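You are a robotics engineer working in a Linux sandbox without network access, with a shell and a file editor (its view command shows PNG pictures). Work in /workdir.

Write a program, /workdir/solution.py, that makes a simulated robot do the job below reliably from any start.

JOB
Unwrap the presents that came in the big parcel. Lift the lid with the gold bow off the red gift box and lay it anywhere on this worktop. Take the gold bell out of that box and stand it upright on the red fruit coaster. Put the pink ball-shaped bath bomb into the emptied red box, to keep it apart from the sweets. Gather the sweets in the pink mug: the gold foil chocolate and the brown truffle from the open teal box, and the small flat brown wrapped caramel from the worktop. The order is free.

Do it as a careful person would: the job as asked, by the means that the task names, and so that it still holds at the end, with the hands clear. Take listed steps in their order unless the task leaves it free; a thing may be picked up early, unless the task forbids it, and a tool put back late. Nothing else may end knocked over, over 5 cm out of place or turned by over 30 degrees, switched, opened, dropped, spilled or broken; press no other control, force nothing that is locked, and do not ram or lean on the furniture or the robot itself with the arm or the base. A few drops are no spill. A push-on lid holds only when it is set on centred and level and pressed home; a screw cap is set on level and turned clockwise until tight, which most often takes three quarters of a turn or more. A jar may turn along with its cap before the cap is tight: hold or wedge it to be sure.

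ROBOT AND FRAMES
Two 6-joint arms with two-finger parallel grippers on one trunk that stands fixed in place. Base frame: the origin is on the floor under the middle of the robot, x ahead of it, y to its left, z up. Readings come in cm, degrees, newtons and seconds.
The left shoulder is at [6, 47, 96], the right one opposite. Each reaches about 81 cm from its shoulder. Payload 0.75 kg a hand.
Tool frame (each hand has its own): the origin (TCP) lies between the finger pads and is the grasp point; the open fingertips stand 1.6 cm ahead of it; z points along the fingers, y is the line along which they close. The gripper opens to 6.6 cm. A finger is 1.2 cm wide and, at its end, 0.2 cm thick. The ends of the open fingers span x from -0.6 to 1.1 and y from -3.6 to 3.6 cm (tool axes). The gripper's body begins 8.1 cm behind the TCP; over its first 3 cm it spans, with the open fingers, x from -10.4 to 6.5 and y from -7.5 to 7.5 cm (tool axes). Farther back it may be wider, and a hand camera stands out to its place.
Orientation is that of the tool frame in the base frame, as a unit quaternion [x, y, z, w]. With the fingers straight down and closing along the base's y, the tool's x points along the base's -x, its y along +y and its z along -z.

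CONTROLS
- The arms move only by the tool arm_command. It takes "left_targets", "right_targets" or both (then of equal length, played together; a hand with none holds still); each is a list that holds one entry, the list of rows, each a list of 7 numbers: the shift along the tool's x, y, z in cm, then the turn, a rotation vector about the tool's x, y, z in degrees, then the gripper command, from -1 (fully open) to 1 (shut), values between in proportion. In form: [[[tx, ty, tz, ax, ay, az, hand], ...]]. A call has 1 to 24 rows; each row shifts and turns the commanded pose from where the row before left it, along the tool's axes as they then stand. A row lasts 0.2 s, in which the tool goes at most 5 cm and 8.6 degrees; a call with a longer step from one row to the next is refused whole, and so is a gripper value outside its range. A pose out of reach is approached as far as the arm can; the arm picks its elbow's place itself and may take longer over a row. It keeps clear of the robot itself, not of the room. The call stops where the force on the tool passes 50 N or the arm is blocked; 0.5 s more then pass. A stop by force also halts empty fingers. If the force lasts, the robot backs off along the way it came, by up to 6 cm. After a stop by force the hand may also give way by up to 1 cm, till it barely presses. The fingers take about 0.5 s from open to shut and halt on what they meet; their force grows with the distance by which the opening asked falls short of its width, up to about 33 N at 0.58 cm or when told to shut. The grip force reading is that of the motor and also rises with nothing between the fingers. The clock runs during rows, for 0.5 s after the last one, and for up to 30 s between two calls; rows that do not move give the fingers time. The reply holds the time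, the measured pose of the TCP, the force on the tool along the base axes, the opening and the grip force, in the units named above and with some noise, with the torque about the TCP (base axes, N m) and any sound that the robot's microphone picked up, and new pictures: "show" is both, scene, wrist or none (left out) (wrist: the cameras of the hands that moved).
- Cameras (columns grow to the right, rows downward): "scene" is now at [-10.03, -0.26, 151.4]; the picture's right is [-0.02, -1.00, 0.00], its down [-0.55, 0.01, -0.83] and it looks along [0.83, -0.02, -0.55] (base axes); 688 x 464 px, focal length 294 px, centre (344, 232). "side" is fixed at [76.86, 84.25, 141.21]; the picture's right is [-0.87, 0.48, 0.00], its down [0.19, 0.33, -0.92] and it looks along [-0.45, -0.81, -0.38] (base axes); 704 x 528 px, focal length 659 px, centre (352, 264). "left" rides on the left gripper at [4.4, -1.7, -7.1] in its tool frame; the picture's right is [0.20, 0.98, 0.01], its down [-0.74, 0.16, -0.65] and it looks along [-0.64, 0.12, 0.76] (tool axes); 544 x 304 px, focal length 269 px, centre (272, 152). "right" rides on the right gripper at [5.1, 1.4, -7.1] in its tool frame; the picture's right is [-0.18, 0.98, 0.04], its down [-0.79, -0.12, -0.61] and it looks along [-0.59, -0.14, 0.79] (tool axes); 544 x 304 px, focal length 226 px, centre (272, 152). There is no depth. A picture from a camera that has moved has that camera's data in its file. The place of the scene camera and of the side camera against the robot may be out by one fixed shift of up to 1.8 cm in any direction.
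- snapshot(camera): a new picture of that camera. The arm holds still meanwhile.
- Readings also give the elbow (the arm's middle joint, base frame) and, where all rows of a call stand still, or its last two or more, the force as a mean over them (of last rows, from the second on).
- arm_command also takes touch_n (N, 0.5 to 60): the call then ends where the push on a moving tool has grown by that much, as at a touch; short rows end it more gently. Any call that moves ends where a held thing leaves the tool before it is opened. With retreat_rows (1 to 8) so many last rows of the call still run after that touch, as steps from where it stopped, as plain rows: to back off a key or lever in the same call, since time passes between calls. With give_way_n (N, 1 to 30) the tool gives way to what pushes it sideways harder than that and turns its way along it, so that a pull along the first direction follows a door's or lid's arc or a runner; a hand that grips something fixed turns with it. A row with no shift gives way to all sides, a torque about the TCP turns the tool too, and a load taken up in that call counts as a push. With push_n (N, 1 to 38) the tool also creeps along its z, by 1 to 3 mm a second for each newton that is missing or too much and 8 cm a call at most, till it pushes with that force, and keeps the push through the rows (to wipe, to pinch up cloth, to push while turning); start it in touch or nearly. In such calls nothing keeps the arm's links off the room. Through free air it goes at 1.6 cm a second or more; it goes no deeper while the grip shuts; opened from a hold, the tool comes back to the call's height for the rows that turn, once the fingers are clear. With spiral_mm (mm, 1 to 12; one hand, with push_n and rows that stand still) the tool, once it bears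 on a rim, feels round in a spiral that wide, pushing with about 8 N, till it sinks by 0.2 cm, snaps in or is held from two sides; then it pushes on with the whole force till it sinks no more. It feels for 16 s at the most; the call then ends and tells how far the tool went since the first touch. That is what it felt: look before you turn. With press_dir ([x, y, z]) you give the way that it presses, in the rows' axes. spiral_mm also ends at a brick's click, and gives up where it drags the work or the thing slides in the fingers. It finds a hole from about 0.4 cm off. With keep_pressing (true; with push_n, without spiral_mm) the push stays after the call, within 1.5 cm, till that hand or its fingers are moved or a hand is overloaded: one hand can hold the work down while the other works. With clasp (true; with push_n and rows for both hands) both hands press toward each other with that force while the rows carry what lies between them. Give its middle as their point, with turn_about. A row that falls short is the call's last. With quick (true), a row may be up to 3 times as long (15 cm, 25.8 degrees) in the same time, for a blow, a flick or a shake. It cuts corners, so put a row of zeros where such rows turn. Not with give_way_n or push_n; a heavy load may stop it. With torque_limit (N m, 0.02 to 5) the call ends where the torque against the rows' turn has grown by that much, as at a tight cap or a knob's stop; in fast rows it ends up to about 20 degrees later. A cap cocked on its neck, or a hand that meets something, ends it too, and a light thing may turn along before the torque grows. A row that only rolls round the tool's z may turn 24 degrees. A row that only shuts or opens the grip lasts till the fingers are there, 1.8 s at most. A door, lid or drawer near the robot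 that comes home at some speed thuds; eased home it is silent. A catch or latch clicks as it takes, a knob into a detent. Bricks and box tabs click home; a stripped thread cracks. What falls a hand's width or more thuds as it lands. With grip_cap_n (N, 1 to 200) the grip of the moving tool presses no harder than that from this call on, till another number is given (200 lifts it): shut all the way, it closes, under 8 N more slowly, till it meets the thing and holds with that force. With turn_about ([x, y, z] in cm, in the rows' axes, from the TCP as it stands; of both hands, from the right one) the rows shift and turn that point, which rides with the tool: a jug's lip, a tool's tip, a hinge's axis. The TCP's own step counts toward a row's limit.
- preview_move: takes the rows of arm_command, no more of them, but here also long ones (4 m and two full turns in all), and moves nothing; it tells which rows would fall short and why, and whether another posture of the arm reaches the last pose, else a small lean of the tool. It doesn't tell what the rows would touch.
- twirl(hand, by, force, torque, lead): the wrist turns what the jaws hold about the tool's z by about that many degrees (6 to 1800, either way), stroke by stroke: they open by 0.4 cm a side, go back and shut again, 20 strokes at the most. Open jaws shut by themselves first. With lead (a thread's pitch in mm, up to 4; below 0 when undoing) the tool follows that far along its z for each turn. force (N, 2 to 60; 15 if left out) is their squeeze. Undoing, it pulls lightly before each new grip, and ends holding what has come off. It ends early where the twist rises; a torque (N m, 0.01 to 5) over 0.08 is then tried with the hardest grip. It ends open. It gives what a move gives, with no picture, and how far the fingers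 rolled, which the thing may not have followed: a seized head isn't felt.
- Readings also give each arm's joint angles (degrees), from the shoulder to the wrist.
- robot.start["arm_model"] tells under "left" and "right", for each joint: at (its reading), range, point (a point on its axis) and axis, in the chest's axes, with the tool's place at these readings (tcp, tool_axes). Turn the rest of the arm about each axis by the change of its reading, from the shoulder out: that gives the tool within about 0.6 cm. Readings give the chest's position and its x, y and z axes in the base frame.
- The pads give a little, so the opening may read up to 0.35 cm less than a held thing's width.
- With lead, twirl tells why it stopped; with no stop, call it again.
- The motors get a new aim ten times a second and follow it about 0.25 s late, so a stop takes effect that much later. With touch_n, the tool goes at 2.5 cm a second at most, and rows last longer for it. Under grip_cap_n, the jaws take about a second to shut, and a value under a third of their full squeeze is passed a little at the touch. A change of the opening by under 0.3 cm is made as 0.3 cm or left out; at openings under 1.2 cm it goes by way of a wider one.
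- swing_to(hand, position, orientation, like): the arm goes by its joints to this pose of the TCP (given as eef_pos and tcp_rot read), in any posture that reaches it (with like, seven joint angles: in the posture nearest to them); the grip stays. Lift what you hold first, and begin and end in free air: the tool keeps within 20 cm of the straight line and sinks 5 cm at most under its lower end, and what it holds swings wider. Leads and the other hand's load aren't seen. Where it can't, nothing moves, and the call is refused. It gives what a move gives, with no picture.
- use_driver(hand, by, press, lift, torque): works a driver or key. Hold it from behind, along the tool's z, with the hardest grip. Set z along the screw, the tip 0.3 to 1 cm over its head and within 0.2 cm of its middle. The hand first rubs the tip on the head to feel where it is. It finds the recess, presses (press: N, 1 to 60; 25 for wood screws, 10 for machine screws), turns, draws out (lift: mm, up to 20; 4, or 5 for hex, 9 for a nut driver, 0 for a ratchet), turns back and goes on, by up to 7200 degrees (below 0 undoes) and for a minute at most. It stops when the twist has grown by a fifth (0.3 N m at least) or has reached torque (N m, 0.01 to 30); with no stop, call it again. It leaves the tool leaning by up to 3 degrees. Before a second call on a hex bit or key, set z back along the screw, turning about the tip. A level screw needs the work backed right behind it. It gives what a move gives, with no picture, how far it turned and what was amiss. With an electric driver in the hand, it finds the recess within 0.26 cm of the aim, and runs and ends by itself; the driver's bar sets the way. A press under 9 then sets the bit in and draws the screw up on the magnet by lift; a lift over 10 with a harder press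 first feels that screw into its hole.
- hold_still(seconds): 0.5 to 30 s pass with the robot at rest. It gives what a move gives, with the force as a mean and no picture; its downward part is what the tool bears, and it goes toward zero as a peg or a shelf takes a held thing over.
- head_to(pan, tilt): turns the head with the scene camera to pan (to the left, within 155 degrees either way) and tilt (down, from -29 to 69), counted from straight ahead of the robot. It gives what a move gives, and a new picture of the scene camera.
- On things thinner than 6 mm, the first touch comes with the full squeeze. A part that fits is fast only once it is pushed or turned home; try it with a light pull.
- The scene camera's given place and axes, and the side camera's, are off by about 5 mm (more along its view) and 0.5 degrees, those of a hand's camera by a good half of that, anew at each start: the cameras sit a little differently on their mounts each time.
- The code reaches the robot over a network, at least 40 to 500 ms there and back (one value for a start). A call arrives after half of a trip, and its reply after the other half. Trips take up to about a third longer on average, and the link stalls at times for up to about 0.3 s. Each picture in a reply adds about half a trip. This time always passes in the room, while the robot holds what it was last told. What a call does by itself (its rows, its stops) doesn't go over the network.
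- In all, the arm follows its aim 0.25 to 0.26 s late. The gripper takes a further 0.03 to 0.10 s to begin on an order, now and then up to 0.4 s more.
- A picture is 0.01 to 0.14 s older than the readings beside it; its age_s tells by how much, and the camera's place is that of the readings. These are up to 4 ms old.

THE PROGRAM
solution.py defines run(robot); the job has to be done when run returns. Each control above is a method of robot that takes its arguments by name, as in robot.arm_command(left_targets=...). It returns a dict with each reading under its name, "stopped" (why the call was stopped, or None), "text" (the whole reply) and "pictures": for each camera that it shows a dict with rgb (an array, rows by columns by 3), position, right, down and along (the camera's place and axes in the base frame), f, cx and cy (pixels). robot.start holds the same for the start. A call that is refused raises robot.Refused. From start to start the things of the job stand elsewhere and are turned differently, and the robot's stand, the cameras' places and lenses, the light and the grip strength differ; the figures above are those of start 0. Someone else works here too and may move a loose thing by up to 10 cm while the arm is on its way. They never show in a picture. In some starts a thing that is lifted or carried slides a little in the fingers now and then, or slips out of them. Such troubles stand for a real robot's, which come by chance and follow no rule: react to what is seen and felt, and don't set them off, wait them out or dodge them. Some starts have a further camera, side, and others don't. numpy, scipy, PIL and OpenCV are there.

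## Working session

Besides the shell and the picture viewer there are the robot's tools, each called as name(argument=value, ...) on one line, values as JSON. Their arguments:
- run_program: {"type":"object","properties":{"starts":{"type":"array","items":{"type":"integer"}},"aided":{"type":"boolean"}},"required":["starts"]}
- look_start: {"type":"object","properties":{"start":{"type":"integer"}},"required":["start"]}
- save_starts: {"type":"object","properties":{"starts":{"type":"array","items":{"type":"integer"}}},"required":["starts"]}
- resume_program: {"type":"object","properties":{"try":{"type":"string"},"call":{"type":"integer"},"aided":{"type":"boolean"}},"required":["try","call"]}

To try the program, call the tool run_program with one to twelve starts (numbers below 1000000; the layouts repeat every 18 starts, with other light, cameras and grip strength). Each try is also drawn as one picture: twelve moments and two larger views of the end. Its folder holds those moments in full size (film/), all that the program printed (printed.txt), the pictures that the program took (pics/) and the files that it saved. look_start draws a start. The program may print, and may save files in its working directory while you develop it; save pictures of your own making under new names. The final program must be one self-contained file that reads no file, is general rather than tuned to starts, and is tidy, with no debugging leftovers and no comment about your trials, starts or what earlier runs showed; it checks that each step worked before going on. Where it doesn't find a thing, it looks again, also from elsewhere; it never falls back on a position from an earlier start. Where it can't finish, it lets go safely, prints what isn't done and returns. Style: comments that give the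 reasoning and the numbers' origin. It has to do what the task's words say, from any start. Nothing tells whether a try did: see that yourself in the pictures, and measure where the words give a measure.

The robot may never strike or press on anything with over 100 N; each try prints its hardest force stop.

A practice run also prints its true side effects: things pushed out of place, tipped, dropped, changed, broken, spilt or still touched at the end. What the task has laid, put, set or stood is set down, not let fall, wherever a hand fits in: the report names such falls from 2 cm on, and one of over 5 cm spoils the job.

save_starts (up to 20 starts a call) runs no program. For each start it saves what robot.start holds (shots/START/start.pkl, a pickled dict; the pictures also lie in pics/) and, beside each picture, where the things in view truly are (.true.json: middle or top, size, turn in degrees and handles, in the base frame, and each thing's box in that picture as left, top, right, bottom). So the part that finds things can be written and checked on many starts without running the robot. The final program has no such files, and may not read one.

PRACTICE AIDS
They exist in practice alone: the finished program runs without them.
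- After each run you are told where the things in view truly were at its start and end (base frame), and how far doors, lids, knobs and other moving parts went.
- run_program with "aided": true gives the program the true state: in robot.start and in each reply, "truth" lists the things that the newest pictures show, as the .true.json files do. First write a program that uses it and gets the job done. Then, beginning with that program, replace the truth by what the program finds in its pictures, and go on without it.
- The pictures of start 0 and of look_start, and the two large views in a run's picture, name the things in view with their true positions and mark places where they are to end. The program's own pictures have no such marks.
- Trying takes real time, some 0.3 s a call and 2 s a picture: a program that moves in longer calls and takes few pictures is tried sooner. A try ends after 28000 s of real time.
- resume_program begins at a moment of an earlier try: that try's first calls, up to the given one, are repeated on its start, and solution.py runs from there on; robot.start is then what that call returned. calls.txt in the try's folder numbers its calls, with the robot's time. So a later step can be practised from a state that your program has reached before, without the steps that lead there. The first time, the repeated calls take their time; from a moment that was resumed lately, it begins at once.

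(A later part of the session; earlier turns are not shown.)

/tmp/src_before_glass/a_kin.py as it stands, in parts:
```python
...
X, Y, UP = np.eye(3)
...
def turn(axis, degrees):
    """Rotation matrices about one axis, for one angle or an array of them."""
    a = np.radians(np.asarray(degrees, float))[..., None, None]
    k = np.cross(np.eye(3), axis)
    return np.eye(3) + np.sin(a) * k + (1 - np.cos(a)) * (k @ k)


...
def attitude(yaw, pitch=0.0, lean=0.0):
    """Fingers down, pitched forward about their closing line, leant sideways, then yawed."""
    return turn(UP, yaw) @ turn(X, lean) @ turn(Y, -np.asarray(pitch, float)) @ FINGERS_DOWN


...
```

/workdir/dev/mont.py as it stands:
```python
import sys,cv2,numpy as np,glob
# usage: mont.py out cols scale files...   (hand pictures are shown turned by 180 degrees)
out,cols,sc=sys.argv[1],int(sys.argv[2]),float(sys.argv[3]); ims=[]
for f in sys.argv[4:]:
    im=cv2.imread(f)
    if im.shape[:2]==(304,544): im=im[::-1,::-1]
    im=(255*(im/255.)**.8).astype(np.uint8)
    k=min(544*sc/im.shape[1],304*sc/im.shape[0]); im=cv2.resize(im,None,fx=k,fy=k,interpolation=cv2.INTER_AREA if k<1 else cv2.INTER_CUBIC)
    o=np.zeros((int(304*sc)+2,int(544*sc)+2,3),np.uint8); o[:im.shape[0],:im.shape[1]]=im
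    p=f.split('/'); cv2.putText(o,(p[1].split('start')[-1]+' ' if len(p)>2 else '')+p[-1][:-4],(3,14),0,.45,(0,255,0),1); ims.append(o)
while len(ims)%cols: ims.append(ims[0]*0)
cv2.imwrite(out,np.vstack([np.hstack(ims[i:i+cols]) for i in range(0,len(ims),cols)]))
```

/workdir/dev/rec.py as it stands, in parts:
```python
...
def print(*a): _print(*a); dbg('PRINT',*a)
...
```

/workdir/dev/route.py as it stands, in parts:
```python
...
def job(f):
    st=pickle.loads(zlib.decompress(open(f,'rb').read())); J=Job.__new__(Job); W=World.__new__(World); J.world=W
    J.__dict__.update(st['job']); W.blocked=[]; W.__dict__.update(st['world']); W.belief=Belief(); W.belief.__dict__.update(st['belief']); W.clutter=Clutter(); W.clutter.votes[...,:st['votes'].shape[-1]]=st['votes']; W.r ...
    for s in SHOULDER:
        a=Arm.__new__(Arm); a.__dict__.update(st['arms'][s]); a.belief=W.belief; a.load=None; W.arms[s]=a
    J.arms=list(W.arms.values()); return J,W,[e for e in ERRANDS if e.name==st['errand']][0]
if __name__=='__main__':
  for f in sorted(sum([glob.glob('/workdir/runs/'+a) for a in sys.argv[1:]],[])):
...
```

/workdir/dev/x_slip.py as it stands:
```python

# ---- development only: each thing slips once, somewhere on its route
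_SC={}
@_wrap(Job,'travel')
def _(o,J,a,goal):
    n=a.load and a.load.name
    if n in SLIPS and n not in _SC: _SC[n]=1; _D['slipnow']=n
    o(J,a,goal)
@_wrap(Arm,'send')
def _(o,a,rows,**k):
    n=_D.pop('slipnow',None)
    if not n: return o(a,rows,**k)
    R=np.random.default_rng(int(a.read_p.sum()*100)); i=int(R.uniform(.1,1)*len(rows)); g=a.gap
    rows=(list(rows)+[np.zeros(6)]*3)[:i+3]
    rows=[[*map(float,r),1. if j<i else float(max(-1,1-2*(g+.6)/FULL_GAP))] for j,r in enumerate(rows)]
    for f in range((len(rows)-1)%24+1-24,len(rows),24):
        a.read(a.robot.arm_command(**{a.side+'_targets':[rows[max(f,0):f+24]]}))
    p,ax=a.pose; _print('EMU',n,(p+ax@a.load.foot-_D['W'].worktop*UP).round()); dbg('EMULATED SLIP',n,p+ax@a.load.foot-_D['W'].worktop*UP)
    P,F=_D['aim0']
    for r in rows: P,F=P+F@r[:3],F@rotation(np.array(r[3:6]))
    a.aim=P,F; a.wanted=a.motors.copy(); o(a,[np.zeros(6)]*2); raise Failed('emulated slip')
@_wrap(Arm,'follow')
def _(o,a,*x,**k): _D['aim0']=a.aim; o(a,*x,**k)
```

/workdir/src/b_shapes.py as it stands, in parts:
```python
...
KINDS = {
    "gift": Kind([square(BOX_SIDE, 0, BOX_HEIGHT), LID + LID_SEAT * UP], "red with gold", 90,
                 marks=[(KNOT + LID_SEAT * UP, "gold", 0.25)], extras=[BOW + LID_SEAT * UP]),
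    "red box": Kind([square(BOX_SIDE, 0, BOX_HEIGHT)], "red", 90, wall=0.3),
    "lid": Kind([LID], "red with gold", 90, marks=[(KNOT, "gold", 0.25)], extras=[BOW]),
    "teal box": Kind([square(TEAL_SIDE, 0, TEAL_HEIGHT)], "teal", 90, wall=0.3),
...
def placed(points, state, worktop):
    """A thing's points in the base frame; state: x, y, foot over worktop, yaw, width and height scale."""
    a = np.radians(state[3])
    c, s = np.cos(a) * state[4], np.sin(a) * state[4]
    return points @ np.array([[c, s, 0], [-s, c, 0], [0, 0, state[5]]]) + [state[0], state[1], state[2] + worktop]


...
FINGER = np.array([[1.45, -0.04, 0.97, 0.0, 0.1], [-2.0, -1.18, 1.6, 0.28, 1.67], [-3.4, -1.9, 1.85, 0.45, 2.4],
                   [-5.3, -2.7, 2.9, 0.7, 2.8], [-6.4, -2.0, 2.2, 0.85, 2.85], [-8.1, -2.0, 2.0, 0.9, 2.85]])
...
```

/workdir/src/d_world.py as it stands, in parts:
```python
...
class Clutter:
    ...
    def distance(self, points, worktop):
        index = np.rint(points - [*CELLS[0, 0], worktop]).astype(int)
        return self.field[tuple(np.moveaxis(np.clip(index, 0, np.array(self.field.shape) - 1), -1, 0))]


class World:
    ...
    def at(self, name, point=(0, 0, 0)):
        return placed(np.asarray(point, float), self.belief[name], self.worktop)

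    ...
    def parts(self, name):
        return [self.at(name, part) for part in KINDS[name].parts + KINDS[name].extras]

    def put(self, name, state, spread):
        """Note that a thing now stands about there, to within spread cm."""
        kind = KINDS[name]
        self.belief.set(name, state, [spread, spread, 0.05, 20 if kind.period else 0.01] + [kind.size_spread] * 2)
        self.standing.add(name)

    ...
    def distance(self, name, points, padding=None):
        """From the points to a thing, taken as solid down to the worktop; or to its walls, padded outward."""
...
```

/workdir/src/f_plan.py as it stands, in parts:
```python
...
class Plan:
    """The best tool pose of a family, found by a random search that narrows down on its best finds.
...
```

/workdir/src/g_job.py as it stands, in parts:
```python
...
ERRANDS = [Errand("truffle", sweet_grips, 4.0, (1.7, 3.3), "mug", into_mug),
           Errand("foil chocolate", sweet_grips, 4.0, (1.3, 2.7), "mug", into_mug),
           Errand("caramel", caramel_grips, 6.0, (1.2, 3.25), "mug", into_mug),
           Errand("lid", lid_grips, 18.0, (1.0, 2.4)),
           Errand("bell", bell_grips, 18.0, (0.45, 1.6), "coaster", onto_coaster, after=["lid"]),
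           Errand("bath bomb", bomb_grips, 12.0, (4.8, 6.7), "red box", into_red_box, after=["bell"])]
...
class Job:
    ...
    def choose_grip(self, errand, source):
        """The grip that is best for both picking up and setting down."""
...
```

run_program(starts=[36,37,38,41,42,45], aided=true)

```text
start 36: the program ran to its end; ended at 1017 s after 489 calls; force stops 0; side effects: present red lid was dropped, not set down; box lid was let fall 5 cm into its place; picture: runs/048_start36/film.png
truly, at the start (base frame, cm): box lid middle [45.7, -4.2, 101.0], turned -82.0 degrees; fruit coaster middle [62.4, 4.2, 91.6], turned 60.0 degrees; wrapped caramel middle [44.5, 35.5, 92.3], turned 161.0 degrees; mug middle [55.1, 23.5, 96.1], turned -103.0 degrees; chocolate truffle middle [44.4, 10.8, 92.9], turned -76.0 degrees; bath bomb middle [43.9, -38.2, 94.4], turned 148.0 degrees; gift box middle [45.7, -4.2, 96.2], turned -82.0 degrees; bag of sugar middle [36.9, -62.0, 98.4], turned -180.0 degrees; front packing tape middle [56.7, -24.9, 99.9], turned -90.0 degrees; mug middle [61.4, 38.8, 96.3], turned -110.0 degrees; wooden star middle [41.7, -75.6, 92.2], turned -90.0 degrees; gift box middle [43.8, 12.7, 94.5], turned -76.0 degrees
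truly, at the end (base frame, cm): box lid middle [46.5, 18.9, 101.4], turned -90.0 degrees; bell ornament middle [45.6, -4.4, 95.9], turned -85.0 degrees; fruit coaster middle [62.4, 4.2, 91.6], turned 60.0 degrees; wrapped caramel middle [55.3, 25.7, 95.3], turned -37.0 degrees; mug middle [55.1, 23.5, 96.1], turned -103.0 degrees; foil chocolate middle [44.5, 14.6, 92.7], turned -68.0 degrees; chocolate truffle middle [45.5, 10.9, 92.9], turned -68.0 degrees; bath bomb middle [43.9, -38.2, 94.4], turned 148.0 degrees; gift box middle [45.6, -4.4, 96.2], turned -82.0 degrees; bag of sugar middle [36.9, -62.0, 98.4], turned -180.0 degrees; mug middle [61.4, 38.8, 96.3], turned -110.0 degrees; front packing tape middle [56.7, -24.9, 99.9], turned -90.0 degrees; wooden star middle [41.7, -75.6, 92.2], turned -90.0 degrees
truly, parts that move: top kitchen chest drawer slides from 0 (shut) to 585 (open) mm: 0 at the start, 0 to 0 on the way, 0 at the end; second kitchen chest drawer slides from 0 (shut) to 585 (open) mm: 0 at the start, 0 to 0 on the way, 0 at the end
EMU truffle [49. 17. 11.]
truffle: emulated slip
truffle: the fingers were held up short of the truffle
truffle: no hand can reach the truffle and carry it on
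EMU foil chocolate [48. 19. 10.]
foil chocolate: emulated slip
foil chocolate: the fingers missed the foil chocolate
foil chocolate: no hand can reach the foil chocolate and carry it on
EMU caramel [47. 34. 11.]
caramel: emulated slip
EMU lid [43. 26. 14.]
lid: emulated slip
lid: the lid was not found
truffle: the mug was not found
foil chocolate: the mug was not found
lid: the lid was not found
Not done: bringing the truffle to the mug.
Not done: bringing the foil chocolate to the mug.
Not done: bringing the lid to the worktop.
Not done: bringing the bell to the coaster.
Not done: bringing the bath bomb to the red box.

start 37: the program ran to its end; ended at 842 s after 450 calls; force stops 0; side effects: none; picture: runs/048_start37/film.png
truly, at the start (base frame, cm): box lid middle [43.7, -0.3, 101.1], turned -103.0 degrees; fruit coaster middle [64.0, 25.5, 91.7], turned 22.0 degrees; wrapped caramel middle [36.2, 27.3, 92.4], turned 84.0 degrees; mug middle [39.0, 38.2, 96.2], turned -173.0 degrees; foil chocolate middle [39.4, 19.5, 92.8], turned -100.0 degrees; chocolate truffle middle [39.0, 15.5, 93.0], turned -100.0 degrees; bath bomb middle [44.2, -31.6, 94.4], turned 177.0 degrees; gift box middle [43.7, -0.4, 96.3], turned -103.0 degrees; tumbler middle [44.1, -60.0, 96.4], turned 135.0 degrees; gift box middle [39.2, 17.5, 94.6], turned -100.0 degrees; wooden star middle [49.6, -71.1, 92.3], turned -83.0 degrees; front packing tape middle [58.5, -19.0, 100.0], turned -83.0 degrees
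truly, at the end (base frame, cm): box lid middle [40.8, -14.1, 93.6], turned -94.0 degrees; bell ornament middle [63.7, 25.8, 96.0], turned -65.0 degrees; fruit coaster middle [64.0, 25.5, 91.7], turned 22.0 degrees; wrapped caramel middle [32.6, 18.6, 92.4], turned -17.0 degrees; mug middle [39.0, 38.2, 96.2], turned -173.0 degrees; chocolate truffle middle [39.5, 39.1, 93.3], turned -119.0 degrees; bath bomb middle [42.9, -1.0, 94.9], turned 21.0 degrees; gift box middle [43.8, 0.0, 96.3], turned -102.0 degrees; tumbler middle [44.0, -60.0, 96.4], turned 135.0 degrees; mug middle [55.8, 44.8, 96.4], turned -103.0 degrees; gift box middle [39.3, 17.5, 94.6], turned -101.0 degrees; wooden star middle [49.6, -71.1, 92.3], turned -83.0 degrees; front packing tape middle [58.5, -19.0, 100.0], turned -83.0 degrees
truly, parts that move: top kitchen chest drawer slides from 0 (shut) to 585 (open) mm: 0 at the start, 0 to 0 on the way, 0 at the end; second kitchen chest drawer slides from 0 (shut) to 585 (open) mm: 0 at the start, 0 to 0 on the way, 0 at the end
EMU truffle [41. 39. 13.]
truffle: emulated slip
EMU foil chocolate [41. 39. 13.]
foil chocolate: emulated slip
EMU caramel [39. 34. 15.]
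caramel: emulated slip
caramel: no hand can reach the caramel and carry it on
EMU lid [ 43. -18.   5.]
lid: emulated slip
EMU bath bomb [ 46. -22.   9.]
bath bomb: emulated slip
caramel: no hand can reach the caramel and carry it on
Not done: bringing the caramel to the mug.

start 38: the program ran to its end; ended at 1024 s after 493 calls; force stops 0; side effects: box lid was let fall 3 cm into its place; picture: runs/048_start38/film.png
truly, at the start (base frame, cm): box lid middle [40.3, 3.0, 99.9], turned -76.0 degrees; fruit coaster middle [59.7, 14.1, 90.5], turned 25.0 degrees; wrapped caramel middle [38.0, 46.3, 91.3], turned -3.0 degrees; mug middle [55.2, 28.5, 95.1], turned -2.0 degrees; foil chocolate middle [38.9, 22.9, 91.6], turned -75.0 degrees; chocolate truffle middle [40.2, 19.1, 91.8], turned -75.0 degrees; bath bomb middle [30.3, -34.7, 93.0], turned 89.0 degrees; gift box middle [40.3, 3.0, 95.2], turned -76.0 degrees; gift box middle [39.5, 21.0, 93.4], turned -75.0 degrees; wooden star middle [39.1, -68.4, 91.1], turned -88.0 degrees; front packing tape middle [52.7, -17.3, 98.8], turned -88.0 degrees; marker pen middle [58.0, 2.7, 91.2], turned -98.0 degrees; big parcel middle [68.6, -46.8, 98.8], turned -88.0 degrees
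truly, at the end (base frame, cm): box lid middle [42.1, 7.3, 101.4], turned -76.0 degrees; bell ornament middle [40.3, 3.0, 94.9], turned -79.0 degrees; fruit coaster middle [59.7, 14.1, 90.5], turned 25.0 degrees; wrapped caramel middle [53.7, 28.6, 94.4], turned 173.0 degrees; mug middle [55.2, 28.5, 95.1], turned -2.0 degrees; bath bomb middle [30.3, -34.7, 93.0], turned 89.0 degrees; gift box middle [40.3, 3.0, 95.2], turned -76.0 degrees; mug middle [55.7, 46.5, 95.2], turned -108.0 degrees; wooden star middle [39.1, -68.4, 91.1], turned -88.0 degrees; gift box middle [39.5, 21.0, 93.4], turned -75.0 degrees; front packing tape middle [52.7, -17.3, 98.8], turned -88.0 degrees; big parcel middle [68.6, -46.8, 98.8], turned -88.0 degrees
truly, parts that move: top kitchen chest drawer slides from 0 (shut) to 585 (open) mm: 0 at the start, 0 to 0 on the way, 0 at the end; second kitchen chest drawer slides from 0 (shut) to 585 (open) mm: 0 at the start, 0 to 0 on the way, 0 at the end
EMU truffle [53. 29. 13.]
truffle: emulated slip
foil chocolate: the foil chocolate is no longer where it was
EMU foil chocolate [42. 21. 10.]
foil chocolate: emulated slip
EMU caramel [52. 32. 17.]
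caramel: emulated slip
caramel: the caramel is not in its place
caramel: the caramel was not found
EMU lid [43. 14. 13.]
lid: emulated slip
lid: the lid was not found
caramel: the caramel was not found
lid: the lid was not found
Not done: bringing the caramel to the mug.
Not done: bringing the lid to the worktop.
Not done: bringing the bell to the coaster.
Not done: bringing the bath bomb to the red box.

start 41: the program ran to its end; ended at 960 s after 457 calls; force stops 0; side effects: present red lid was dropped, not set down; box lid was let fall 7 cm into its place; picture: runs/048_start41/film.png
truly, at the start (base frame, cm): box lid middle [44.2, -21.7, 101.3], turned -96.0 degrees; fruit coaster middle [66.7, -5.6, 91.8], turned -17.0 degrees; wrapped caramel middle [52.1, 19.0, 92.6], turned -180.0 degrees; mug middle [53.5, 6.3, 96.4], turned 176.0 degrees; foil chocolate middle [44.4, -1.0, 92.9], turned -79.0 degrees; chocolate truffle middle [45.4, -4.9, 93.2], turned -79.0 degrees; bath bomb middle [36.8, -66.2, 94.4], turned -100.0 degrees; gift box middle [44.2, -21.7, 96.5], turned -96.0 degrees; front packing tape middle [52.5, -42.7, 100.2], turned -97.0 degrees; gift box middle [44.9, -2.9, 94.8], turned -79.0 degrees; top packing tape middle [67.5, -44.5, 108.6], turned -97.0 degrees; marker pen middle [60.7, -23.7, 92.5], turned -107.0 degrees
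truly, at the end (base frame, cm): box lid middle [37.0, -39.6, 93.8], turned -99.0 degrees; bell ornament middle [65.6, -6.4, 96.2], turned 20.0 degrees; fruit coaster middle [66.7, -5.6, 91.8], turned -17.0 degrees; wrapped caramel middle [52.7, 11.5, 92.6], turned -67.0 degrees; mug middle [53.5, 6.3, 96.4], turned 176.0 degrees; chocolate truffle middle [56.1, 5.7, 93.5], turned 9.0 degrees; bath bomb middle [43.8, -22.9, 94.8], turned -63.0 degrees; gift box middle [44.2, -21.7, 96.5], turned -96.0 degrees; front packing tape middle [52.5, -42.7, 100.2], turned -97.0 degrees; lid middle [28.1, -79.5, 114.8], turned 121.0 degrees; juice carton middle [28.1, -79.5, 103.3], turned 121.0 degrees; top packing tape middle [67.5, -44.5, 108.6], turned -97.0 degrees; brown parcel end middle [67.8, -41.8, 100.2], turned -97.0 degrees
truly, parts that move: top kitchen chest drawer slides from 0 (shut) to 585 (open) mm: 0 at the start, 0 to 0 on the way, 0 at the end; second kitchen chest drawer slides from 0 (shut) to 585 (open) mm: 0 at the start, 0 to 0 on the way, 0 at the end
EMU truffle [56.  4. 15.]
truffle: emulated slip
EMU foil chocolate [54.  6. 13.]
foil chocolate: emulated slip
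EMU caramel [53. 17. 13.]
caramel: emulated slip
caramel: no hand can reach the caramel and carry it on
EMU lid [ 37. -40.   4.]
lid: emulated slip
EMU bath bomb [ 43. -23.  14.]
bath bomb: emulated slip
bath bomb: the bath bomb was not found
caramel: no hand can reach the caramel and carry it on
bath bomb: the bath bomb was not found
Not done: bringing the caramel to the mug.
Not done: bringing the bath bomb to the red box.

start 42: the program ran to its end; ended at 811 s after 358 calls; force stops 0; side effects: present red lid was dropped, not set down; box lid was let fall 24 cm into its place; picture: runs/048_start42/film.png
truly, at the start (base frame, cm): box lid middle [47.4, 11.7, 99.6], turned -88.0 degrees; fruit coaster middle [63.5, 21.7, 90.2], turned -87.0 degrees; wrapped caramel middle [41.8, 45.5, 91.0], turned -81.0 degrees; mug middle [52.7, 54.8, 94.8], turned 81.0 degrees; foil chocolate middle [49.2, 33.1, 91.3], turned -92.0 degrees; chocolate truffle middle [49.3, 29.2, 91.5], turned -92.0 degrees; bath bomb middle [41.6, -29.0, 92.7], turned -173.0 degrees; gift box middle [47.4, 11.6, 94.9], turned -88.0 degrees; wooden star middle [35.8, -57.6, 90.9], turned -96.0 degrees; gift box middle [49.2, 31.2, 93.1], turned -92.0 degrees; teaspoon middle [34.7, -72.3, 90.4], turned -96.0 degrees; big parcel middle [68.8, -40.4, 98.5], turned -96.0 degrees
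truly, at the end (base frame, cm): box lid middle [48.5, -5.0, 92.1], turned 105.0 degrees; bell ornament middle [47.3, 11.8, 94.6], turned -91.0 degrees; fruit coaster middle [63.5, 21.7, 90.2], turned -87.0 degrees; wrapped caramel middle [45.8, 53.5, 91.0], turned -27.0 degrees; mug middle [52.7, 54.8, 94.8], turned 81.0 degrees; chocolate truffle middle [50.8, 53.7, 91.9], turned 138.0 degrees; bath bomb middle [41.6, -29.0, 92.7], turned -173.0 degrees; gift box middle [47.3, 12.0, 94.9], turned -87.0 degrees; wooden star middle [35.8, -57.6, 90.9], turned -96.0 degrees; gift box middle [49.0, 31.1, 93.1], turned -92.0 degrees; teaspoon middle [34.7, -72.3, 90.4], turned -96.0 degrees; tumbler middle [62.5, 38.8, 94.6], turned 166.0 degrees; big parcel middle [68.8, -40.4, 98.5], turned -96.0 degrees
truly, parts that move: top kitchen chest drawer slides from 0 (shut) to 585 (open) mm: 0 at the start, 0 to 0 on the way, 0 at the end; second kitchen chest drawer slides from 0 (shut) to 585 (open) mm: 0 at the start, 0 to 0 on the way, 0 at the end; kitchen scale tare button slides from 0 (shut) to 2 (open) mm: -0 at the start, -0 to -0 on the way, -0 at the end
EMU truffle [52. 53. 13.]
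truffle: emulated slip
truffle: the truffle is no longer where it was
EMU foil chocolate [53. 52. 13.]
foil chocolate: emulated slip
EMU caramel [47. 50. 14.]
caramel: emulated slip
caramel: no hand can reach the caramel and carry it on
EMU lid [48. -0. 26.]
lid: emulated slip
lid: the lid was not found
caramel: no hand can reach the caramel and carry it on
lid: the lid was not found
Not done: bringing the caramel to the mug.
Not done: bringing the lid to the worktop.
Not done: bringing the bell to the coaster.
Not done: bringing the bath bomb to the red box.

start 45: the program ran to its end; ended at 602 s after 303 calls; force stops 0; side effects: box lid was let fall 3 cm into its place; picture: runs/048_start45/film.png
truly, at the start (base frame, cm): box lid middle [41.4, 8.3, 99.9], turned -80.0 degrees; fruit coaster middle [61.4, 18.8, 90.5], turned -126.0 degrees; wrapped caramel middle [34.6, 55.9, 91.2], turned 178.0 degrees; mug middle [54.1, 33.2, 95.0], turned 2.0 degrees; foil chocolate middle [38.9, 29.5, 91.6], turned -77.0 degrees; chocolate truffle middle [40.0, 25.6, 91.8], turned -77.0 degrees; bath bomb middle [29.0, -30.4, 93.3], turned 84.0 degrees; gift box middle [41.4, 8.3, 95.1], turned -80.0 degrees; gift box middle [39.4, 27.5, 93.4], turned -77.0 degrees; wooden star middle [35.0, -62.4, 91.1], turned -91.0 degrees; big parcel middle [66.2, -42.2, 98.8], turned -91.0 degrees; teaspoon middle [35.2, -77.2, 90.7], turned -90.0 degrees; marker pen middle [57.8, 7.8, 91.2], turned -101.0 degrees; mug middle [57.6, 51.6, 95.2], turned -111.0 degrees; front packing tape middle [51.7, -12.0, 98.8], turned -91.0 degrees
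truly, at the end (base frame, cm): box lid middle [44.2, 27.2, 100.3], turned -83.0 degrees; bell ornament middle [41.4, 8.3, 94.8], turned -83.0 degrees; fruit coaster middle [61.4, 18.8, 90.5], turned -126.0 degrees; wrapped caramel middle [52.0, 33.4, 94.4], turned -42.0 degrees; mug middle [54.1, 33.2, 95.0], turned 3.0 degrees; bath bomb middle [29.0, -30.4, 93.3], turned 84.0 degrees; gift box middle [41.4, 8.3, 95.1], turned -80.0 degrees; soap cap middle [31.2, 79.2, 111.6], turned -81.0 degrees; wooden star middle [35.0, -62.4, 91.1], turned -91.0 degrees; gift box middle [39.2, 27.5, 93.4], turned -77.0 degrees; mug middle [57.6, 51.6, 95.2], turned -111.0 degrees; dish soap bottle middle [31.2, 79.2, 100.9], turned -81.0 degrees; big parcel middle [66.2, -42.2, 98.8], turned -91.0 degrees
truly, parts that move: top kitchen chest drawer slides from 0 (shut) to 585 (open) mm: 0 at the start, 0 to 0 on the way, 0 at the end; second kitchen chest drawer slides from 0 (shut) to 585 (open) mm: 0 at the start, 0 to 0 on the way, 0 at the end; kitchen scale tare button slides from 0 (shut) to 2 (open) mm: -0 at the start, -0 to -0 on the way, -0 at the end
EMU truffle [53. 34. 13.]
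truffle: emulated slip
EMU foil chocolate [53. 33. 13.]
foil chocolate: emulated slip
EMU caramel [40. 53.  5.]
caramel: emulated slip
EMU lid [43. 35. 13.]
lid: emulated slip
lid: the lid was not found
lid: the lid was not found
Not done: bringing the lid to the worktop.
Not done: bringing the bell to the coaster.
Not done: bringing the bath bomb to the red box.
```

```bash
cd /workdir
r=runs/048_start41; grep -A14 "EMULATED SLIP lid" $r/out.txt | cut -c1-150; grep -A12 "EMULATED SLIP bath" $r/out.txt | cut -c1-150; echo; grep -A8 "EMULATED SLIP cara" runs/048_start38/out.txt | cut -c1-150; grep SWEETS runs/048_start38/out.txt; echo; grep -A45 "EMULATED SLIP truf" runs/048_start36/out.txt | grep -v approach| cut -c1-170
```

```text
166 EMULATED SLIP lid [ 37.16 -40.27   4.44]
167 PRINT lid: emulated slip
169   shut 0.00 22.00
170   let go 0.00 2.02
172 view47 s all: RED 0 LID0 TEAL0 MUG0 COAS1 BATH0 
175 view48 r lid: RED 0 LID0 lid[-0.38 -0.49  0.15]
175 PLAN lid_grips right [ 0.   3.2 -0.3  1. ] cost 0.20 p [ 36.6 -43.9  96.2] q [  6  -6 116   0  70  97] 
178 view49 r lid: lid-,999 bath-,- 
182   approach True (1,0,-2)(0,0,-1) off [-0.02  0.03  4.57]
183 view50 r lid:  
185   approach True (0,1,0)(0,0,1) off [-0.04  0.02  1.91]
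186 view51 r lid:  
189   approach True (0,1,0)(0,-1,0)(0,0,1) off [-0.04 -0.01 -0.08]
191   shut 1.55 16.10
192 PLAN onto_worktop right [ 36.6 -39.9  81.2] cost 2.60 p [ 36.4 -43.6  96.1] q [  6  -7 117   0  70  99] 
311 EMULATED SLIP bath bomb [ 43.05 -22.84  13.6 ]
312 PRINT bath bomb: emulated slip
314   shut 0.00 14.60
315   let go 0.00 2.02
316 view71 s all: RED 0 LID0 TEAL0 MUG0 BELL1 
319 view72 r bath/red : RED 0 TEAL0 red [-0.27 -0.52  0.07]
322 view73 r bath/red : RED 0 LID0 red [-0.26 -0.51  0.07]
324 view74 r bath/red : RED 0 LID0 TEAL0 BELL1 red [-0.26 -0.52  0.07]
327 view75 r bath/red : RED 0 LID1 MUG0 COAS2 BELL0 red [-0.26 -0.52  0.05]
329 view76 r bath/red : RED 0 TEAL0 mug- red [-0.26 -0.52  0.06]
332 view77 r bath/red : RED 0 LID0 BELL0 red [-0.26 -0.52  0.06]
334 view78 r bath/red : RED 0 LID0 TEAL0 BELL0 red [-0.26 -0.52  0.05]
336 view79 r bath/red : RED 0 TEAL0 mug- red [-0.26 -0.52  0.05]

164 EMULATED SLIP caramel [51.64 31.93 17.35]
165 PRINT caramel: emulated slip
167   shut 0.00 1.70
168   let go 0.00 2.00
169 view50 s all: GIFT0 TEAL0 MUG0 COAS0 BATH0 
172 view51 l mug: MUG0 COAS0 mug[-0.69  0.18 -0.12]
174 view52 SWEETS [18.61  4.29  4.52]
175 view53 s all: GIFT0 TEAL0 MUG0 COAS0 BATH0 
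177 view54 l mug: MUG0 COAS0 mug[-0.69  0.18 -0.12]
 60 view22 SWEETS [9.78 0.   2.45]
140 view43 SWEETS [18.12  4.43  2.06]
174 view52 SWEETS [18.61  4.29  4.52]
240 view62 SWEETS [17.77  4.59  4.61]

 52 EMULATED SLIP truffle [48.98 16.52 11.2 ]
 53 PRINT truffle: emulated slip
 55   shut 0.00 14.90
 56   let go 0.00 2.00
 57 view20 s all: GIFT0 TEAL0 MUG0 BATH0 
 60 view21 l mug: teal- MUG0 mug[-0.8   0.22  0.12]
 62 view22 l truf: GIFT0 TEAL1 MUG0 COAS0 FOIL0 
 64 view23 l truf: GIFT1 TEAL0 COAS0 
 66 view24 l truf: GIFT0 TEAL0 MUG3 COAS0 BATH1 TRUF999,0 truf[ 5.48 -9.   -0.36]
 66 PLAN sweet_grips left [-138.1    8.1   21.2] cost 24.36 p [51.6  3.7 93.5] q [-40  47  43 -12  70 102] gift:0.5 coaster:1.9 teal box:-0.1
 68 view25 l truf: GIFT0 COAS0 TRUF3 truf[ 5.82 -9.12 -0.39]
 73 view26 l truf: gift-,- TRUF0 truf[ 5.8  -9.22 -0.4 ]
 76 view27 l truf: gift- 
 79 PRINT truffle: the fingers were held up short of the truffle
 81 view28 s all: GIFT0 TEAL1 MUG0 BATH0 
 84 view29 l mug: teal- MUG0 mug[-0.73  0.35  0.03]
 86 view30 l truf: gift999,999 COAS0 TRUF3 truf[ 5.76 -9.09 -0.4 ]
 86 PRINT truffle: no hand can reach the truffle and carry it on
 87 ERRAND foil chocolate
 88 view31 s all: GIFT0 TEAL0 MUG0 BATH0 
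 90 view32 l mug: teal- MUG0 mug[-0.75  0.34  0.04]
 92 view33 l foil/teal: TEAL3 MUG0 COAS0 TRUF0 FOIL3 teal[-0.44  0.63  0.03] foil[-0.59  0.65 -0.02]
 92 PLAN sweet_grips left [-75.7   2.2  -1.6] cost 3.16 p [42.7 14.6 93.7] q [-40  28  74  -3  77  36] teal box:0.6
 95 view34 l foil/teal: GIFT0 TEAL1 COAS2 teal[-0.52  0.47  0.04]
100 view35 l foil/teal: TEAL0 FOIL0 teal[-0.55  0.47  0.04] foil[-0.61  0.54  0.  ]
103 view36 l foil/teal: TEAL0 FOIL0 teal[-0.56  0.44  0.04] foil[-0.61  0.49  0.01]
108   shut 2.30 3.50
109 PLAN into_mug left [11.   7.8  0.6  0.2  0.   7.9] cost 6.92 p [ 55.3  25.8 100.3] q [-25  34  51   5  89 -36] mug:0.7
109   route True room 7.31 1.60 h 8 10 11 13 13
110 SOUND heard: thud
110 EMULATED SLIP foil chocolate [48.16 18.87  9.87]
111 PRINT foil chocolate: emulated slip
113   shut 0.00 17.20
114   let go 0.00 2.00
116 view37 s all: GIFT0 TEAL0 MUG0 BATH0 
119 view38 l mug: teal- MUG0 FOIL1 mug[-0.72  0.38  0.03]
121 view39 l foil: TEAL0 COAS0 truf- FOIL0 foil[ 1.98  2.59 -0.37]
121 PLAN sweet_grips left [45.1  2.2  3.5] cost 1.43 p [47.8 18.8 93.3] q [-35  34  64   3  85 -80] mug:1.3 teal box:1.2
123 view40 l foil: TEAL1 MUG0 
```

```bash
cd /workdir; python dev/mont.py /tmp/m.png 3 0.4 runs/048_start41/v72.jpg runs/048_start41/v73.jpg runs/048_start38/v52.jpg runs/048_start36/v30.jpg runs/048_start36/v39.jpg runs/048_start36/v45.jpg; awk '$1>=121&&$1<=150' runs/048_start36/out.txt | cut -c1-150 | tail -16; awk '$1>=192&&$1<=212' runs/048_start41/out.txt | cut -c1-150
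```

```text
121 view39 l foil: TEAL0 COAS0 truf- FOIL0 foil[ 1.98  2.59 -0.37]
121 PLAN sweet_grips left [45.1  2.2  3.5] cost 1.43 p [47.8 18.8 93.3] q [-35  34  64   3  85 -80] mug:1.3 teal box:1.2
123 view40 l foil: TEAL1 MUG0 
127   approach True (0,-1,4)(0,0,0) off [ 0.03 -0.36  4.5 ]
128 view41 l foil: MUG999,0 
130   approach True (0,0,0)(0,1,0) off [-0.01 -0.2   1.95]
131 view42 l foil: MUG0 
134   approach True (0,-1,1)(-1,0,-3)(0,-1,-1) off [-0.04  0.08  0.07]
136   shut 0.00 11.30
137 PRINT foil chocolate: the fingers missed the foil chocolate
139 view43 s all: GIFT0 TEAL999,0 MUG1 BATH0 
142 view44 l mug: MUG0 foil999 mug[-0.67  0.3  -0.02]
144 view45 l foil: TEAL0 COAS1 TRUF0 
146 view46 l foil: GIFT1 TEAL4 MUG5 COAS2 BATH1 TRUF0 foil999 
149 view47 l foil: TEAL0 MUG0 COAS1 CARA0 
192 PLAN onto_worktop right [ 36.6 -39.9  81.2] cost 2.60 p [ 36.4 -43.6  96.1] q [  6  -7 117   0  70  99] 
192   route True room 3.62 5.00 h 4
196   approach True (0,-1,-1)(0,1,0) off [-0.03 -0.09  1.06]
201   touch_down True (0,1,0)(-1,1,0)(-1,1,0)(-1,1,-2)(-1,1,-4) off [ 0.07 -0.09  0.01]
202   let go 1.55 3.56
205   shed 1.55 3.60 (1,0,2)
210 view52 r lid: RED 0 LID0 lid[-0.41 -0.39  0.15]
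210 ERRAND bell
211 view53 s all: RED 0 LID0 TEAL0 MUG0 COAS1 BATH0 
```

View /tmp/m.png

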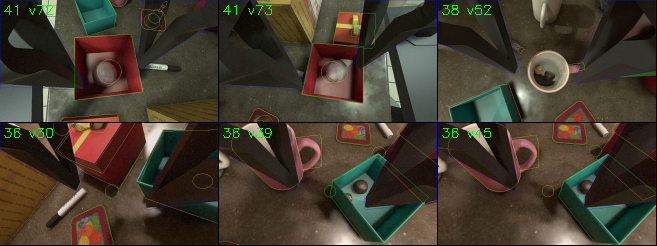

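```bash
cd /workdir && python dev/mont.py /tmp/m.png 2 1.1 runs/048_start41/v72.jpg runs/048_start38/v52.jpg runs/048_start36/v22.jpg runs/048_start36/v30.jpg runs/048_start36/v39.jpg runs/048_start36/v24.jpg
```

```text
(no output)
```

View /tmp/m.png

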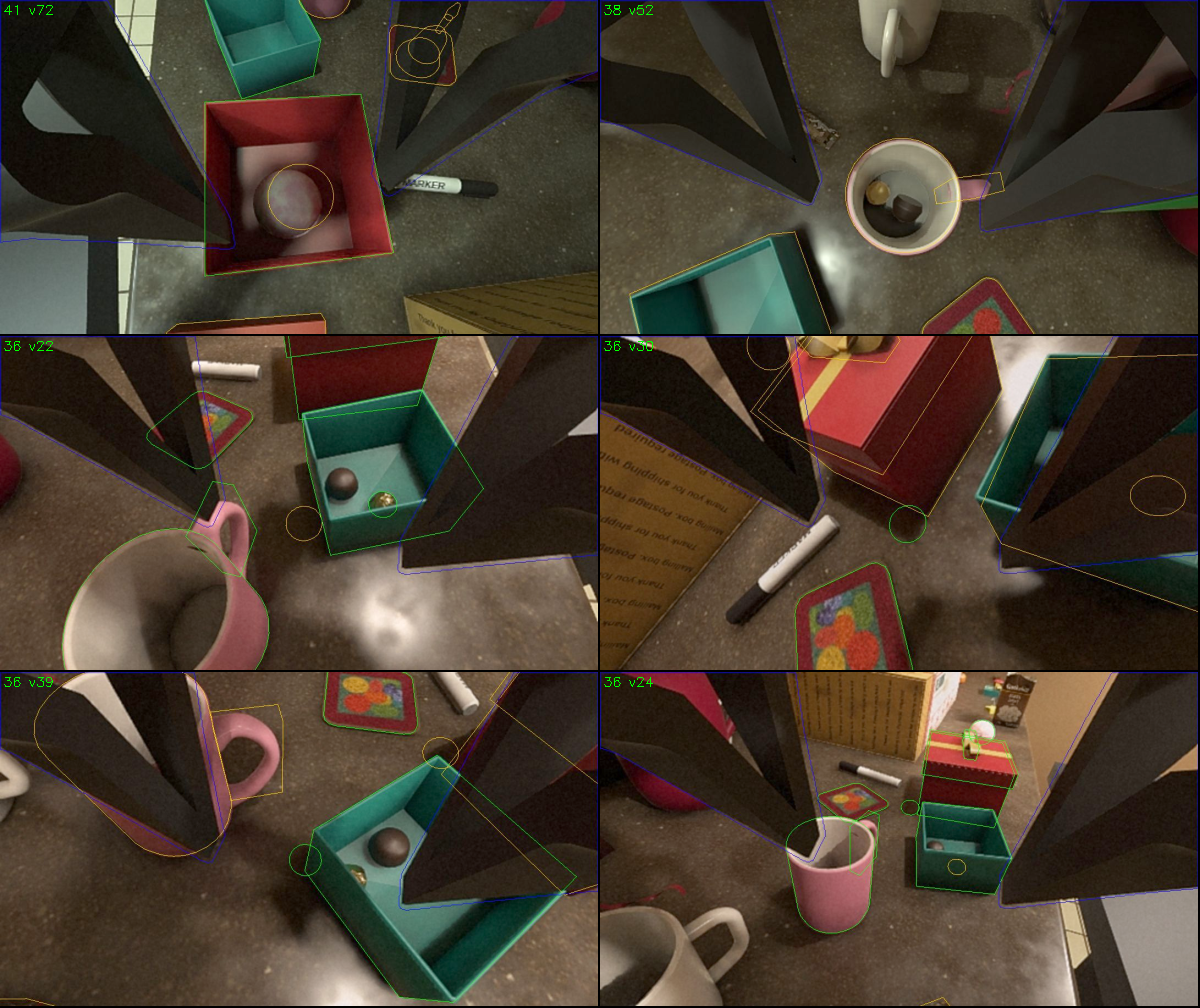

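```bash
cd /workdir && awk '$1>=177&&$1<=260' runs/048_start38/out.txt | grep -v "approach\|s all" | cut -c1-150 | head -30; cat dev/rolled.py | head -30; cat dev/reg.py
```

```text
177 view54 l mug: MUG0 COAS0 mug[-0.69  0.18 -0.12]
202 cand caramel [ 43.8   39.     0.   -43.24] [ 47.     7.26   0.   -72.79]
204 view55 l cara: MUG0 CARA0 cara[-0.46  0.44 -0.15]
204 PLAN caramel_grips left [-34.1   0.5 180. ] cost 1.17 p [42.6 40.1 91.6] q [   1   -3  130  -43   34 -105] 
207 view56 l cara: TEAL0 CARA0 cara[-0.51  0.43 -0.16]
212 view57 l cara: CARA0 cara[-0.54  0.4  -0.16]
215 view58 l cara: CARA0 cara[-0.53  0.36 -0.16]
220   shut 2.60 4.30
221 PLAN into_mug left [-73.5  21.1   5.1   0.5  -0.4   8.1] cost 6.46 p [53.  28.1 99.9] q [-16  19  79 -16  67  63] mug:0.9
221   route True room 2.20 3.38 h 4 9 12 13 13 14
225 view59 s mug: GIFT0 TEAL0 MUG0 COAS0 BATH0 mug[-0.67  0.14 -0.12]
233 view60 s mug: GIFT0 TEAL0 MUG0 COAS0 BATH0 mug[-0.71  0.14 -0.11]
234   let go 2.29 2.68
238 view61 l mug: MUG0 COAS0 mug[-0.69  0.18 -0.11]
240 view62 SWEETS [17.77  4.59  4.61]
240 PRINT caramel: the caramel is not in its place
243 view64 l mug: MUG0 COAS0 mug[-0.67  0.17 -0.11]
245 view65 l cara/teal: TEAL0 MUG0 teal[-0.52  0.13 -0.14]
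247 view66 l cara/teal: gift- TEAL0 MUG0 COAS0 teal[-0.52  0.12 -0.14]
249 view67 l cara/teal: GIFT0 TEAL0 MUG1 teal[-0.5   0.12 -0.13]
251 view68 l cara/teal: GIFT0 TEAL1 MUG0 COAS2 teal[-0.49  0.11 -0.13]
253 view69 l cara/teal: GIFT0 TEAL1 MUG0 COAS0 teal[-0.5   0.11 -0.14]
# how far the bomb moved between a relay's release and the next look
import sys; sys.path.insert(0,'/workdir/dev')
from load import *
import numpy as np
for r in sorted(sum([glob.glob('/workdir/runs/'+a) for a in sys.argv[1:]],[])):
    V=views(r); o=[]
    f=lambda d:d['belief']['mean'][d['belief']['slots']['bath bomb']][:2]
    P=[f(d) for d in V if 'bath bomb' in d['belief']['slots']]
    for i in range(1,len(P)-4):
        if np.hypot(*(P[i]-P[i-1]))>12: o.append((P[i].round(1),(P[i+4]-P[i]).round(1)))
    if o: print(r[-12:],*[f'{a} moved {b}' for a,b in o])
# offline regression: replay each recorded look with the belief it had; list misses and wrong finds
import sys,os; sys.path.insert(0,'/workdir/dev')
os.environ['OMP_NUM_THREADS']=os.environ['OPENBLAS_NUM_THREADS']='1'
from load import *
src(globals()); np.set_printoptions(precision=1,suppress=True,linewidth=200)
exec('def _draw'+open('/workdir/dev/rec.py').read().split('def _draw')[1].split('def _wrap')[0])
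os.system('rm -rf /tmp/reg; mkdir -p /tmp/reg'); cv2.setNumThreads(1)
def one(r):
    tot={}; V=views(r); offs=[]; out=[]
    for d in V[9:]:
        b=d['belief']
        for n,k in(('teal box','teal box'),('gift','red box'),('coaster','coaster')):
            if n in d['standing'] and k in d['T']: offs.append(b['mean'][b['slots'][n]][:2]-d['T'][k][:2])
    if not offs: return '',{}
    off=np.median(offs,0)
    for d in V:
        if isinstance(d['tag'],str) or not 0<len(d['tag'])<3: continue
        n=d['tag'][0]; k=n.replace('gift','red box')
        if k not in d['T'] or n not in d['standing']: continue
        W,v=restore(globals(),d); e0=length(W.at(n)[:2]-off-d['T'][k][:2]); seen=W.update(v,d['tag']); e1=length(W.at(n)[:2]-off-d['T'][k][:2])
        bad='WRONG' if n in seen and e1>0.6 else ('GONE' if W.gone(v,n) and e0<1 else 'miss') if n not in seen else ''
        if e0>15 and n not in seen or n=='mug' and length((v.position-W.at(n))[:2])<5: continue
        tot.setdefault(n,[0,0])[0]+=1; tot[n][1]+=bool(bad)
        if bad:
            s=Sighting(v,KINDS[n],W.belief[n],W.worktop,W.evidence(v,n))
            out.append(f"{d['n']}{v.camera[0]}:{n[:4]} {bad} e{e0:.1f}>{e1:.1f} s{s.score:.2f} f{s.fill:.2f}"); im=_draw(W,v,seen).copy()
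            os.makedirs(f"/tmp/reg/{r.split('/')[-1]}",exist_ok=True); cv2.imwrite(f"/tmp/reg/{r.split('/')[-1]}/v{d['n']}.jpg",im)
    return r.split('/')[-1]+' '+'; '.join(o for o in out if VERB or 'miss' not in o),tot
import multiprocessing as mp
VERB='-v' in sys.argv; T={}
for l,t in mp.Pool().imap(one,sorted(sum([glob.glob('/workdir/runs/'+a) for a in sys.argv[1:]],[]))):
    if ':' in l: print(l[:300])
    for n in t: T[n]=np.add(T.get(n,0),t[n])
print({n:x.tolist() for n,x in T.items()})
```

```bash
cd /workdir && cat > dev/sw.py <<'E'
# margins of the mug check
import glob,re,numpy as np
o=[]
for f in sorted(glob.glob('/workdir/runs/0[2-9]*/out.txt')):
    if int(f.split('/')[-2][:3])<28: continue
    p=np.zeros(3); e=''
    for l in open(f):
        if 'ERRAND' in l: e=l.split()[2]
        if 'SWEETS' in l:
            v=np.array(re.findall(r'\[(.*)\]',l)[0].split(),float)
            if len(v)==3: o.append((round(float(np.maximum(v-p,0)@[1,1,.5]),1),f.split('/')[-2],l.split()[1],e,(v-p).round(1))); p=v
for x in sorted(o,key=lambda x:x[0])[:14]: print(*x)
print(len(o))
E
python dev/sw.py; python dev/mont.py /tmp/m.png 2 1.1 runs/048_start38/v62.jpg runs/048_start38/v43.jpg
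```

```text
0.2 048_start37 view50 caramel [-0.9  0.2 -0.9]
0.3 048_start38 view62 caramel [-0.8  0.3  0.1]
1.0 048_start37 view31 foil [0.4 0.5 0.2]
1.1 048_start42 view22 truffle [0.3 0.  1.5]
1.7 048_start38 view52 caramel [ 0.5 -0.1  2.5]
2.3 046_start173 view33 foil [ 2.3  0.1 -0. ]
2.7 028_start136 view33 foil [0.8 1.9 0. ]
2.7 031_start148 view23 truffle [2.2 0.  1. ]
3.3 031_start140 view33 foil [0.6 2.3 0.9]
3.5 031_start138 view23 truffle [3.5 0.  0. ]
3.6 039_start154 view33 foil [-3.   3.3  0.6]
3.8 039_start157 view33 foil [0.5 3.  0.6]
3.8 046_start180 view23 truffle [3.2 0.  1.2]
4.0 039_start153 view23 truffle [4. 0. 0.]
197
```

View /tmp/m.png

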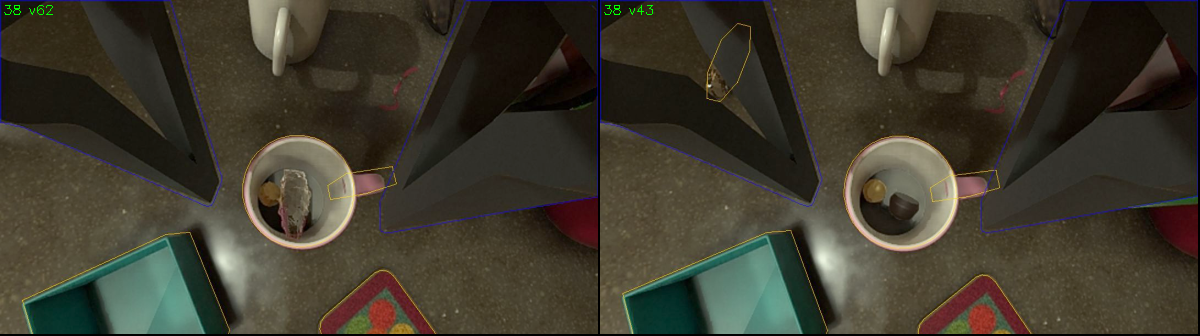

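```bash
cd /workdir
cat > dev/near.py <<'E'
# how often a caramel dropped beside the mug can be gripped
import sys,os; sys.path.insert(0,'/workdir/dev')
os.environ['OMP_NUM_THREADS']=os.environ['OPENBLAS_NUM_THREADS']='1'
from route import *
import multiprocessing as mp
NAME=sys.argv[1] if len(sys.argv)>1 else 'caramel'
def one(r):
    J,W,e=job(sorted(glob.glob(f'runs/{r}/state_*lid.pkl'))[0]); e=[x for x in ERRANDS if x.name==NAME][0]; R=np.random.default_rng(int(r[-3:])); o=[]
    while len(o)<5:
        a,d=R.uniform(0,6.3),R.uniform(5,10); s=np.r_[W.at('mug')[:2]+d*np.array([np.cos(a),np.sin(a)]),0,R.uniform(-90,90),1,1]
        P=placed(KINDS[NAME].parts[0],s,W.worktop); P=((P[:,None]+P[::3])/2).reshape(-1,3); W.standing.discard(NAME)
        if min(W.distance(n,P).min() for n in W.standing)<0.05 or W.clutter.distance(P,W.worktop).min()<0: continue
        W.put(NAME,s,.1)
        try: g=J.choose_grip(e,NAME); o.append((g.cost,g.choice))
        except Failed: o.append((99,None))
    return o
if __name__=='__main__':
    R=[os.path.basename(glob.glob(f'runs/04[56]_start{s}')[0]) for s in range(162,180)]
    O=mp.Pool(2).map(one,R,1); c=np.array([[x[0] for x in o] for o in O]); print(c.round().astype(int).T); print('ok',(c<30).mean(),'good',(c<20).mean())
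    for x in [x for o in O for x in o if 12<x[0]<30][:14]: print('%.0f'%x[0],x[1],end='; ')
E
time python dev/near.py
```

```text
[[99 17 99  2 16  2 99  1 99 99 99  9 99 99 99  3 99 99]
 [99  4 99 99 18  7  1  3  3  6  6  5 99 99 11  1  1  2]
 [99  6  4 99 10  3 99  1  8 99  3 99 99 99 99 99 13 99]
 [99 10 10 19 16 29 99  2 24 99 99 99 99 99 99  4  1 17]
 [99  5 26 99 99  8  1  4  1 99  1 18 99 99 99  3 20 99]]
ok 0.5333333333333333 good 0.4888888888888889
17 [-34.7   0.6   0. ]; 26 [-37.3   0.6 180. ]; 19 [48.2  0.6  0. ]; 16 [44.2  0.1  0. ]; 18 [-36.7   0.6   0. ]; 16 [ -6.7   0.3 180. ]; 29 [ 34.7   0.4 180. ]; 24 [48.   0.6  0. ]; 18 [  9.9   0.5 180. ]; 13 [44.2  0.6  0. ]; 20 [-35.3   0.6 180. ]; 17 [-39.3   0.6   0. ]; 
real	0m24.544s
user	0m47.154s
sys	0m0.595s
```

```bash
cd /workdir && cat > /tmp/n2.py <<'E'
import sys; sys.path.insert(0,'/workdir/dev'); A=list(map(float,sys.argv[1:])); del sys.argv[1:]
import near; from near import *
AL,GAP,LEAN,SKEW,P0,P1=A
def grips(world,arm,name):
    def family(pitch, along, flip,lean,skew):
        yaw = world.belief[name][3] + flip
        axes = attitude(yaw+skew, pitch,lean)
        spot = world.at(name) - along[:, None] * turn(UP, yaw)[..., 0]
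        spot[:, 2] += 0.5 * np.abs(axes[:, 2, 0]) + 0.2+GAP/2*np.abs(axes[:,2,1])
        return spot - axes @ [0.45, 0, FINGER[0, 0]], axes, (pitch / 45) ** 2 + 2*np.abs(along*np.sign(pitch) - 0.4)+(lean/6)**2+(skew/12)**2
    return [Plan(world, arm, family, [band, (-AL, AL), (flip, flip),(-LEAN,LEAN),(-SKEW,SKEW)], GAP, ignore=name)
            for band in ((P0, -25), (-25, -5), (5, 32), (32, P1)) for flip in (0, 180)]
ERRANDS[2].grips=grips
R=[os.path.basename(glob.glob(f'runs/04[56]_start{s}')[0]) for s in range(162,180)]
O=mp.Pool(2).map(one,R,1); c=np.array([[x[0] for x in o] for o in O]); print(A,'ok %.2f'%(c<30).mean(),'good %.2f'%(c<20).mean())
E
for a in "3.2 4.6 0 0 -42 50" "3.2 3.7 0 0 -42 50" "3.2 3.7 0 25 -42 50" "3.2 3.7 12 0 -42 50" "3.8 3.5 12 25 -55 62"; do python /tmp/n2.py $a; done
```

```text
[3.2, 4.6, 0.0, 0.0, -42.0, 50.0] ok 0.63 good 0.60
[3.2, 3.7, 0.0, 0.0, -42.0, 50.0] ok 0.66 good 0.60
[3.2, 3.7, 0.0, 25.0, -42.0, 50.0] ok 0.81 good 0.74
[3.2, 3.7, 12.0, 0.0, -42.0, 50.0] ok 0.80 good 0.77
[3.8, 3.5, 12.0, 25.0, -55.0, 62.0] ok 0.91 good 0.84
```

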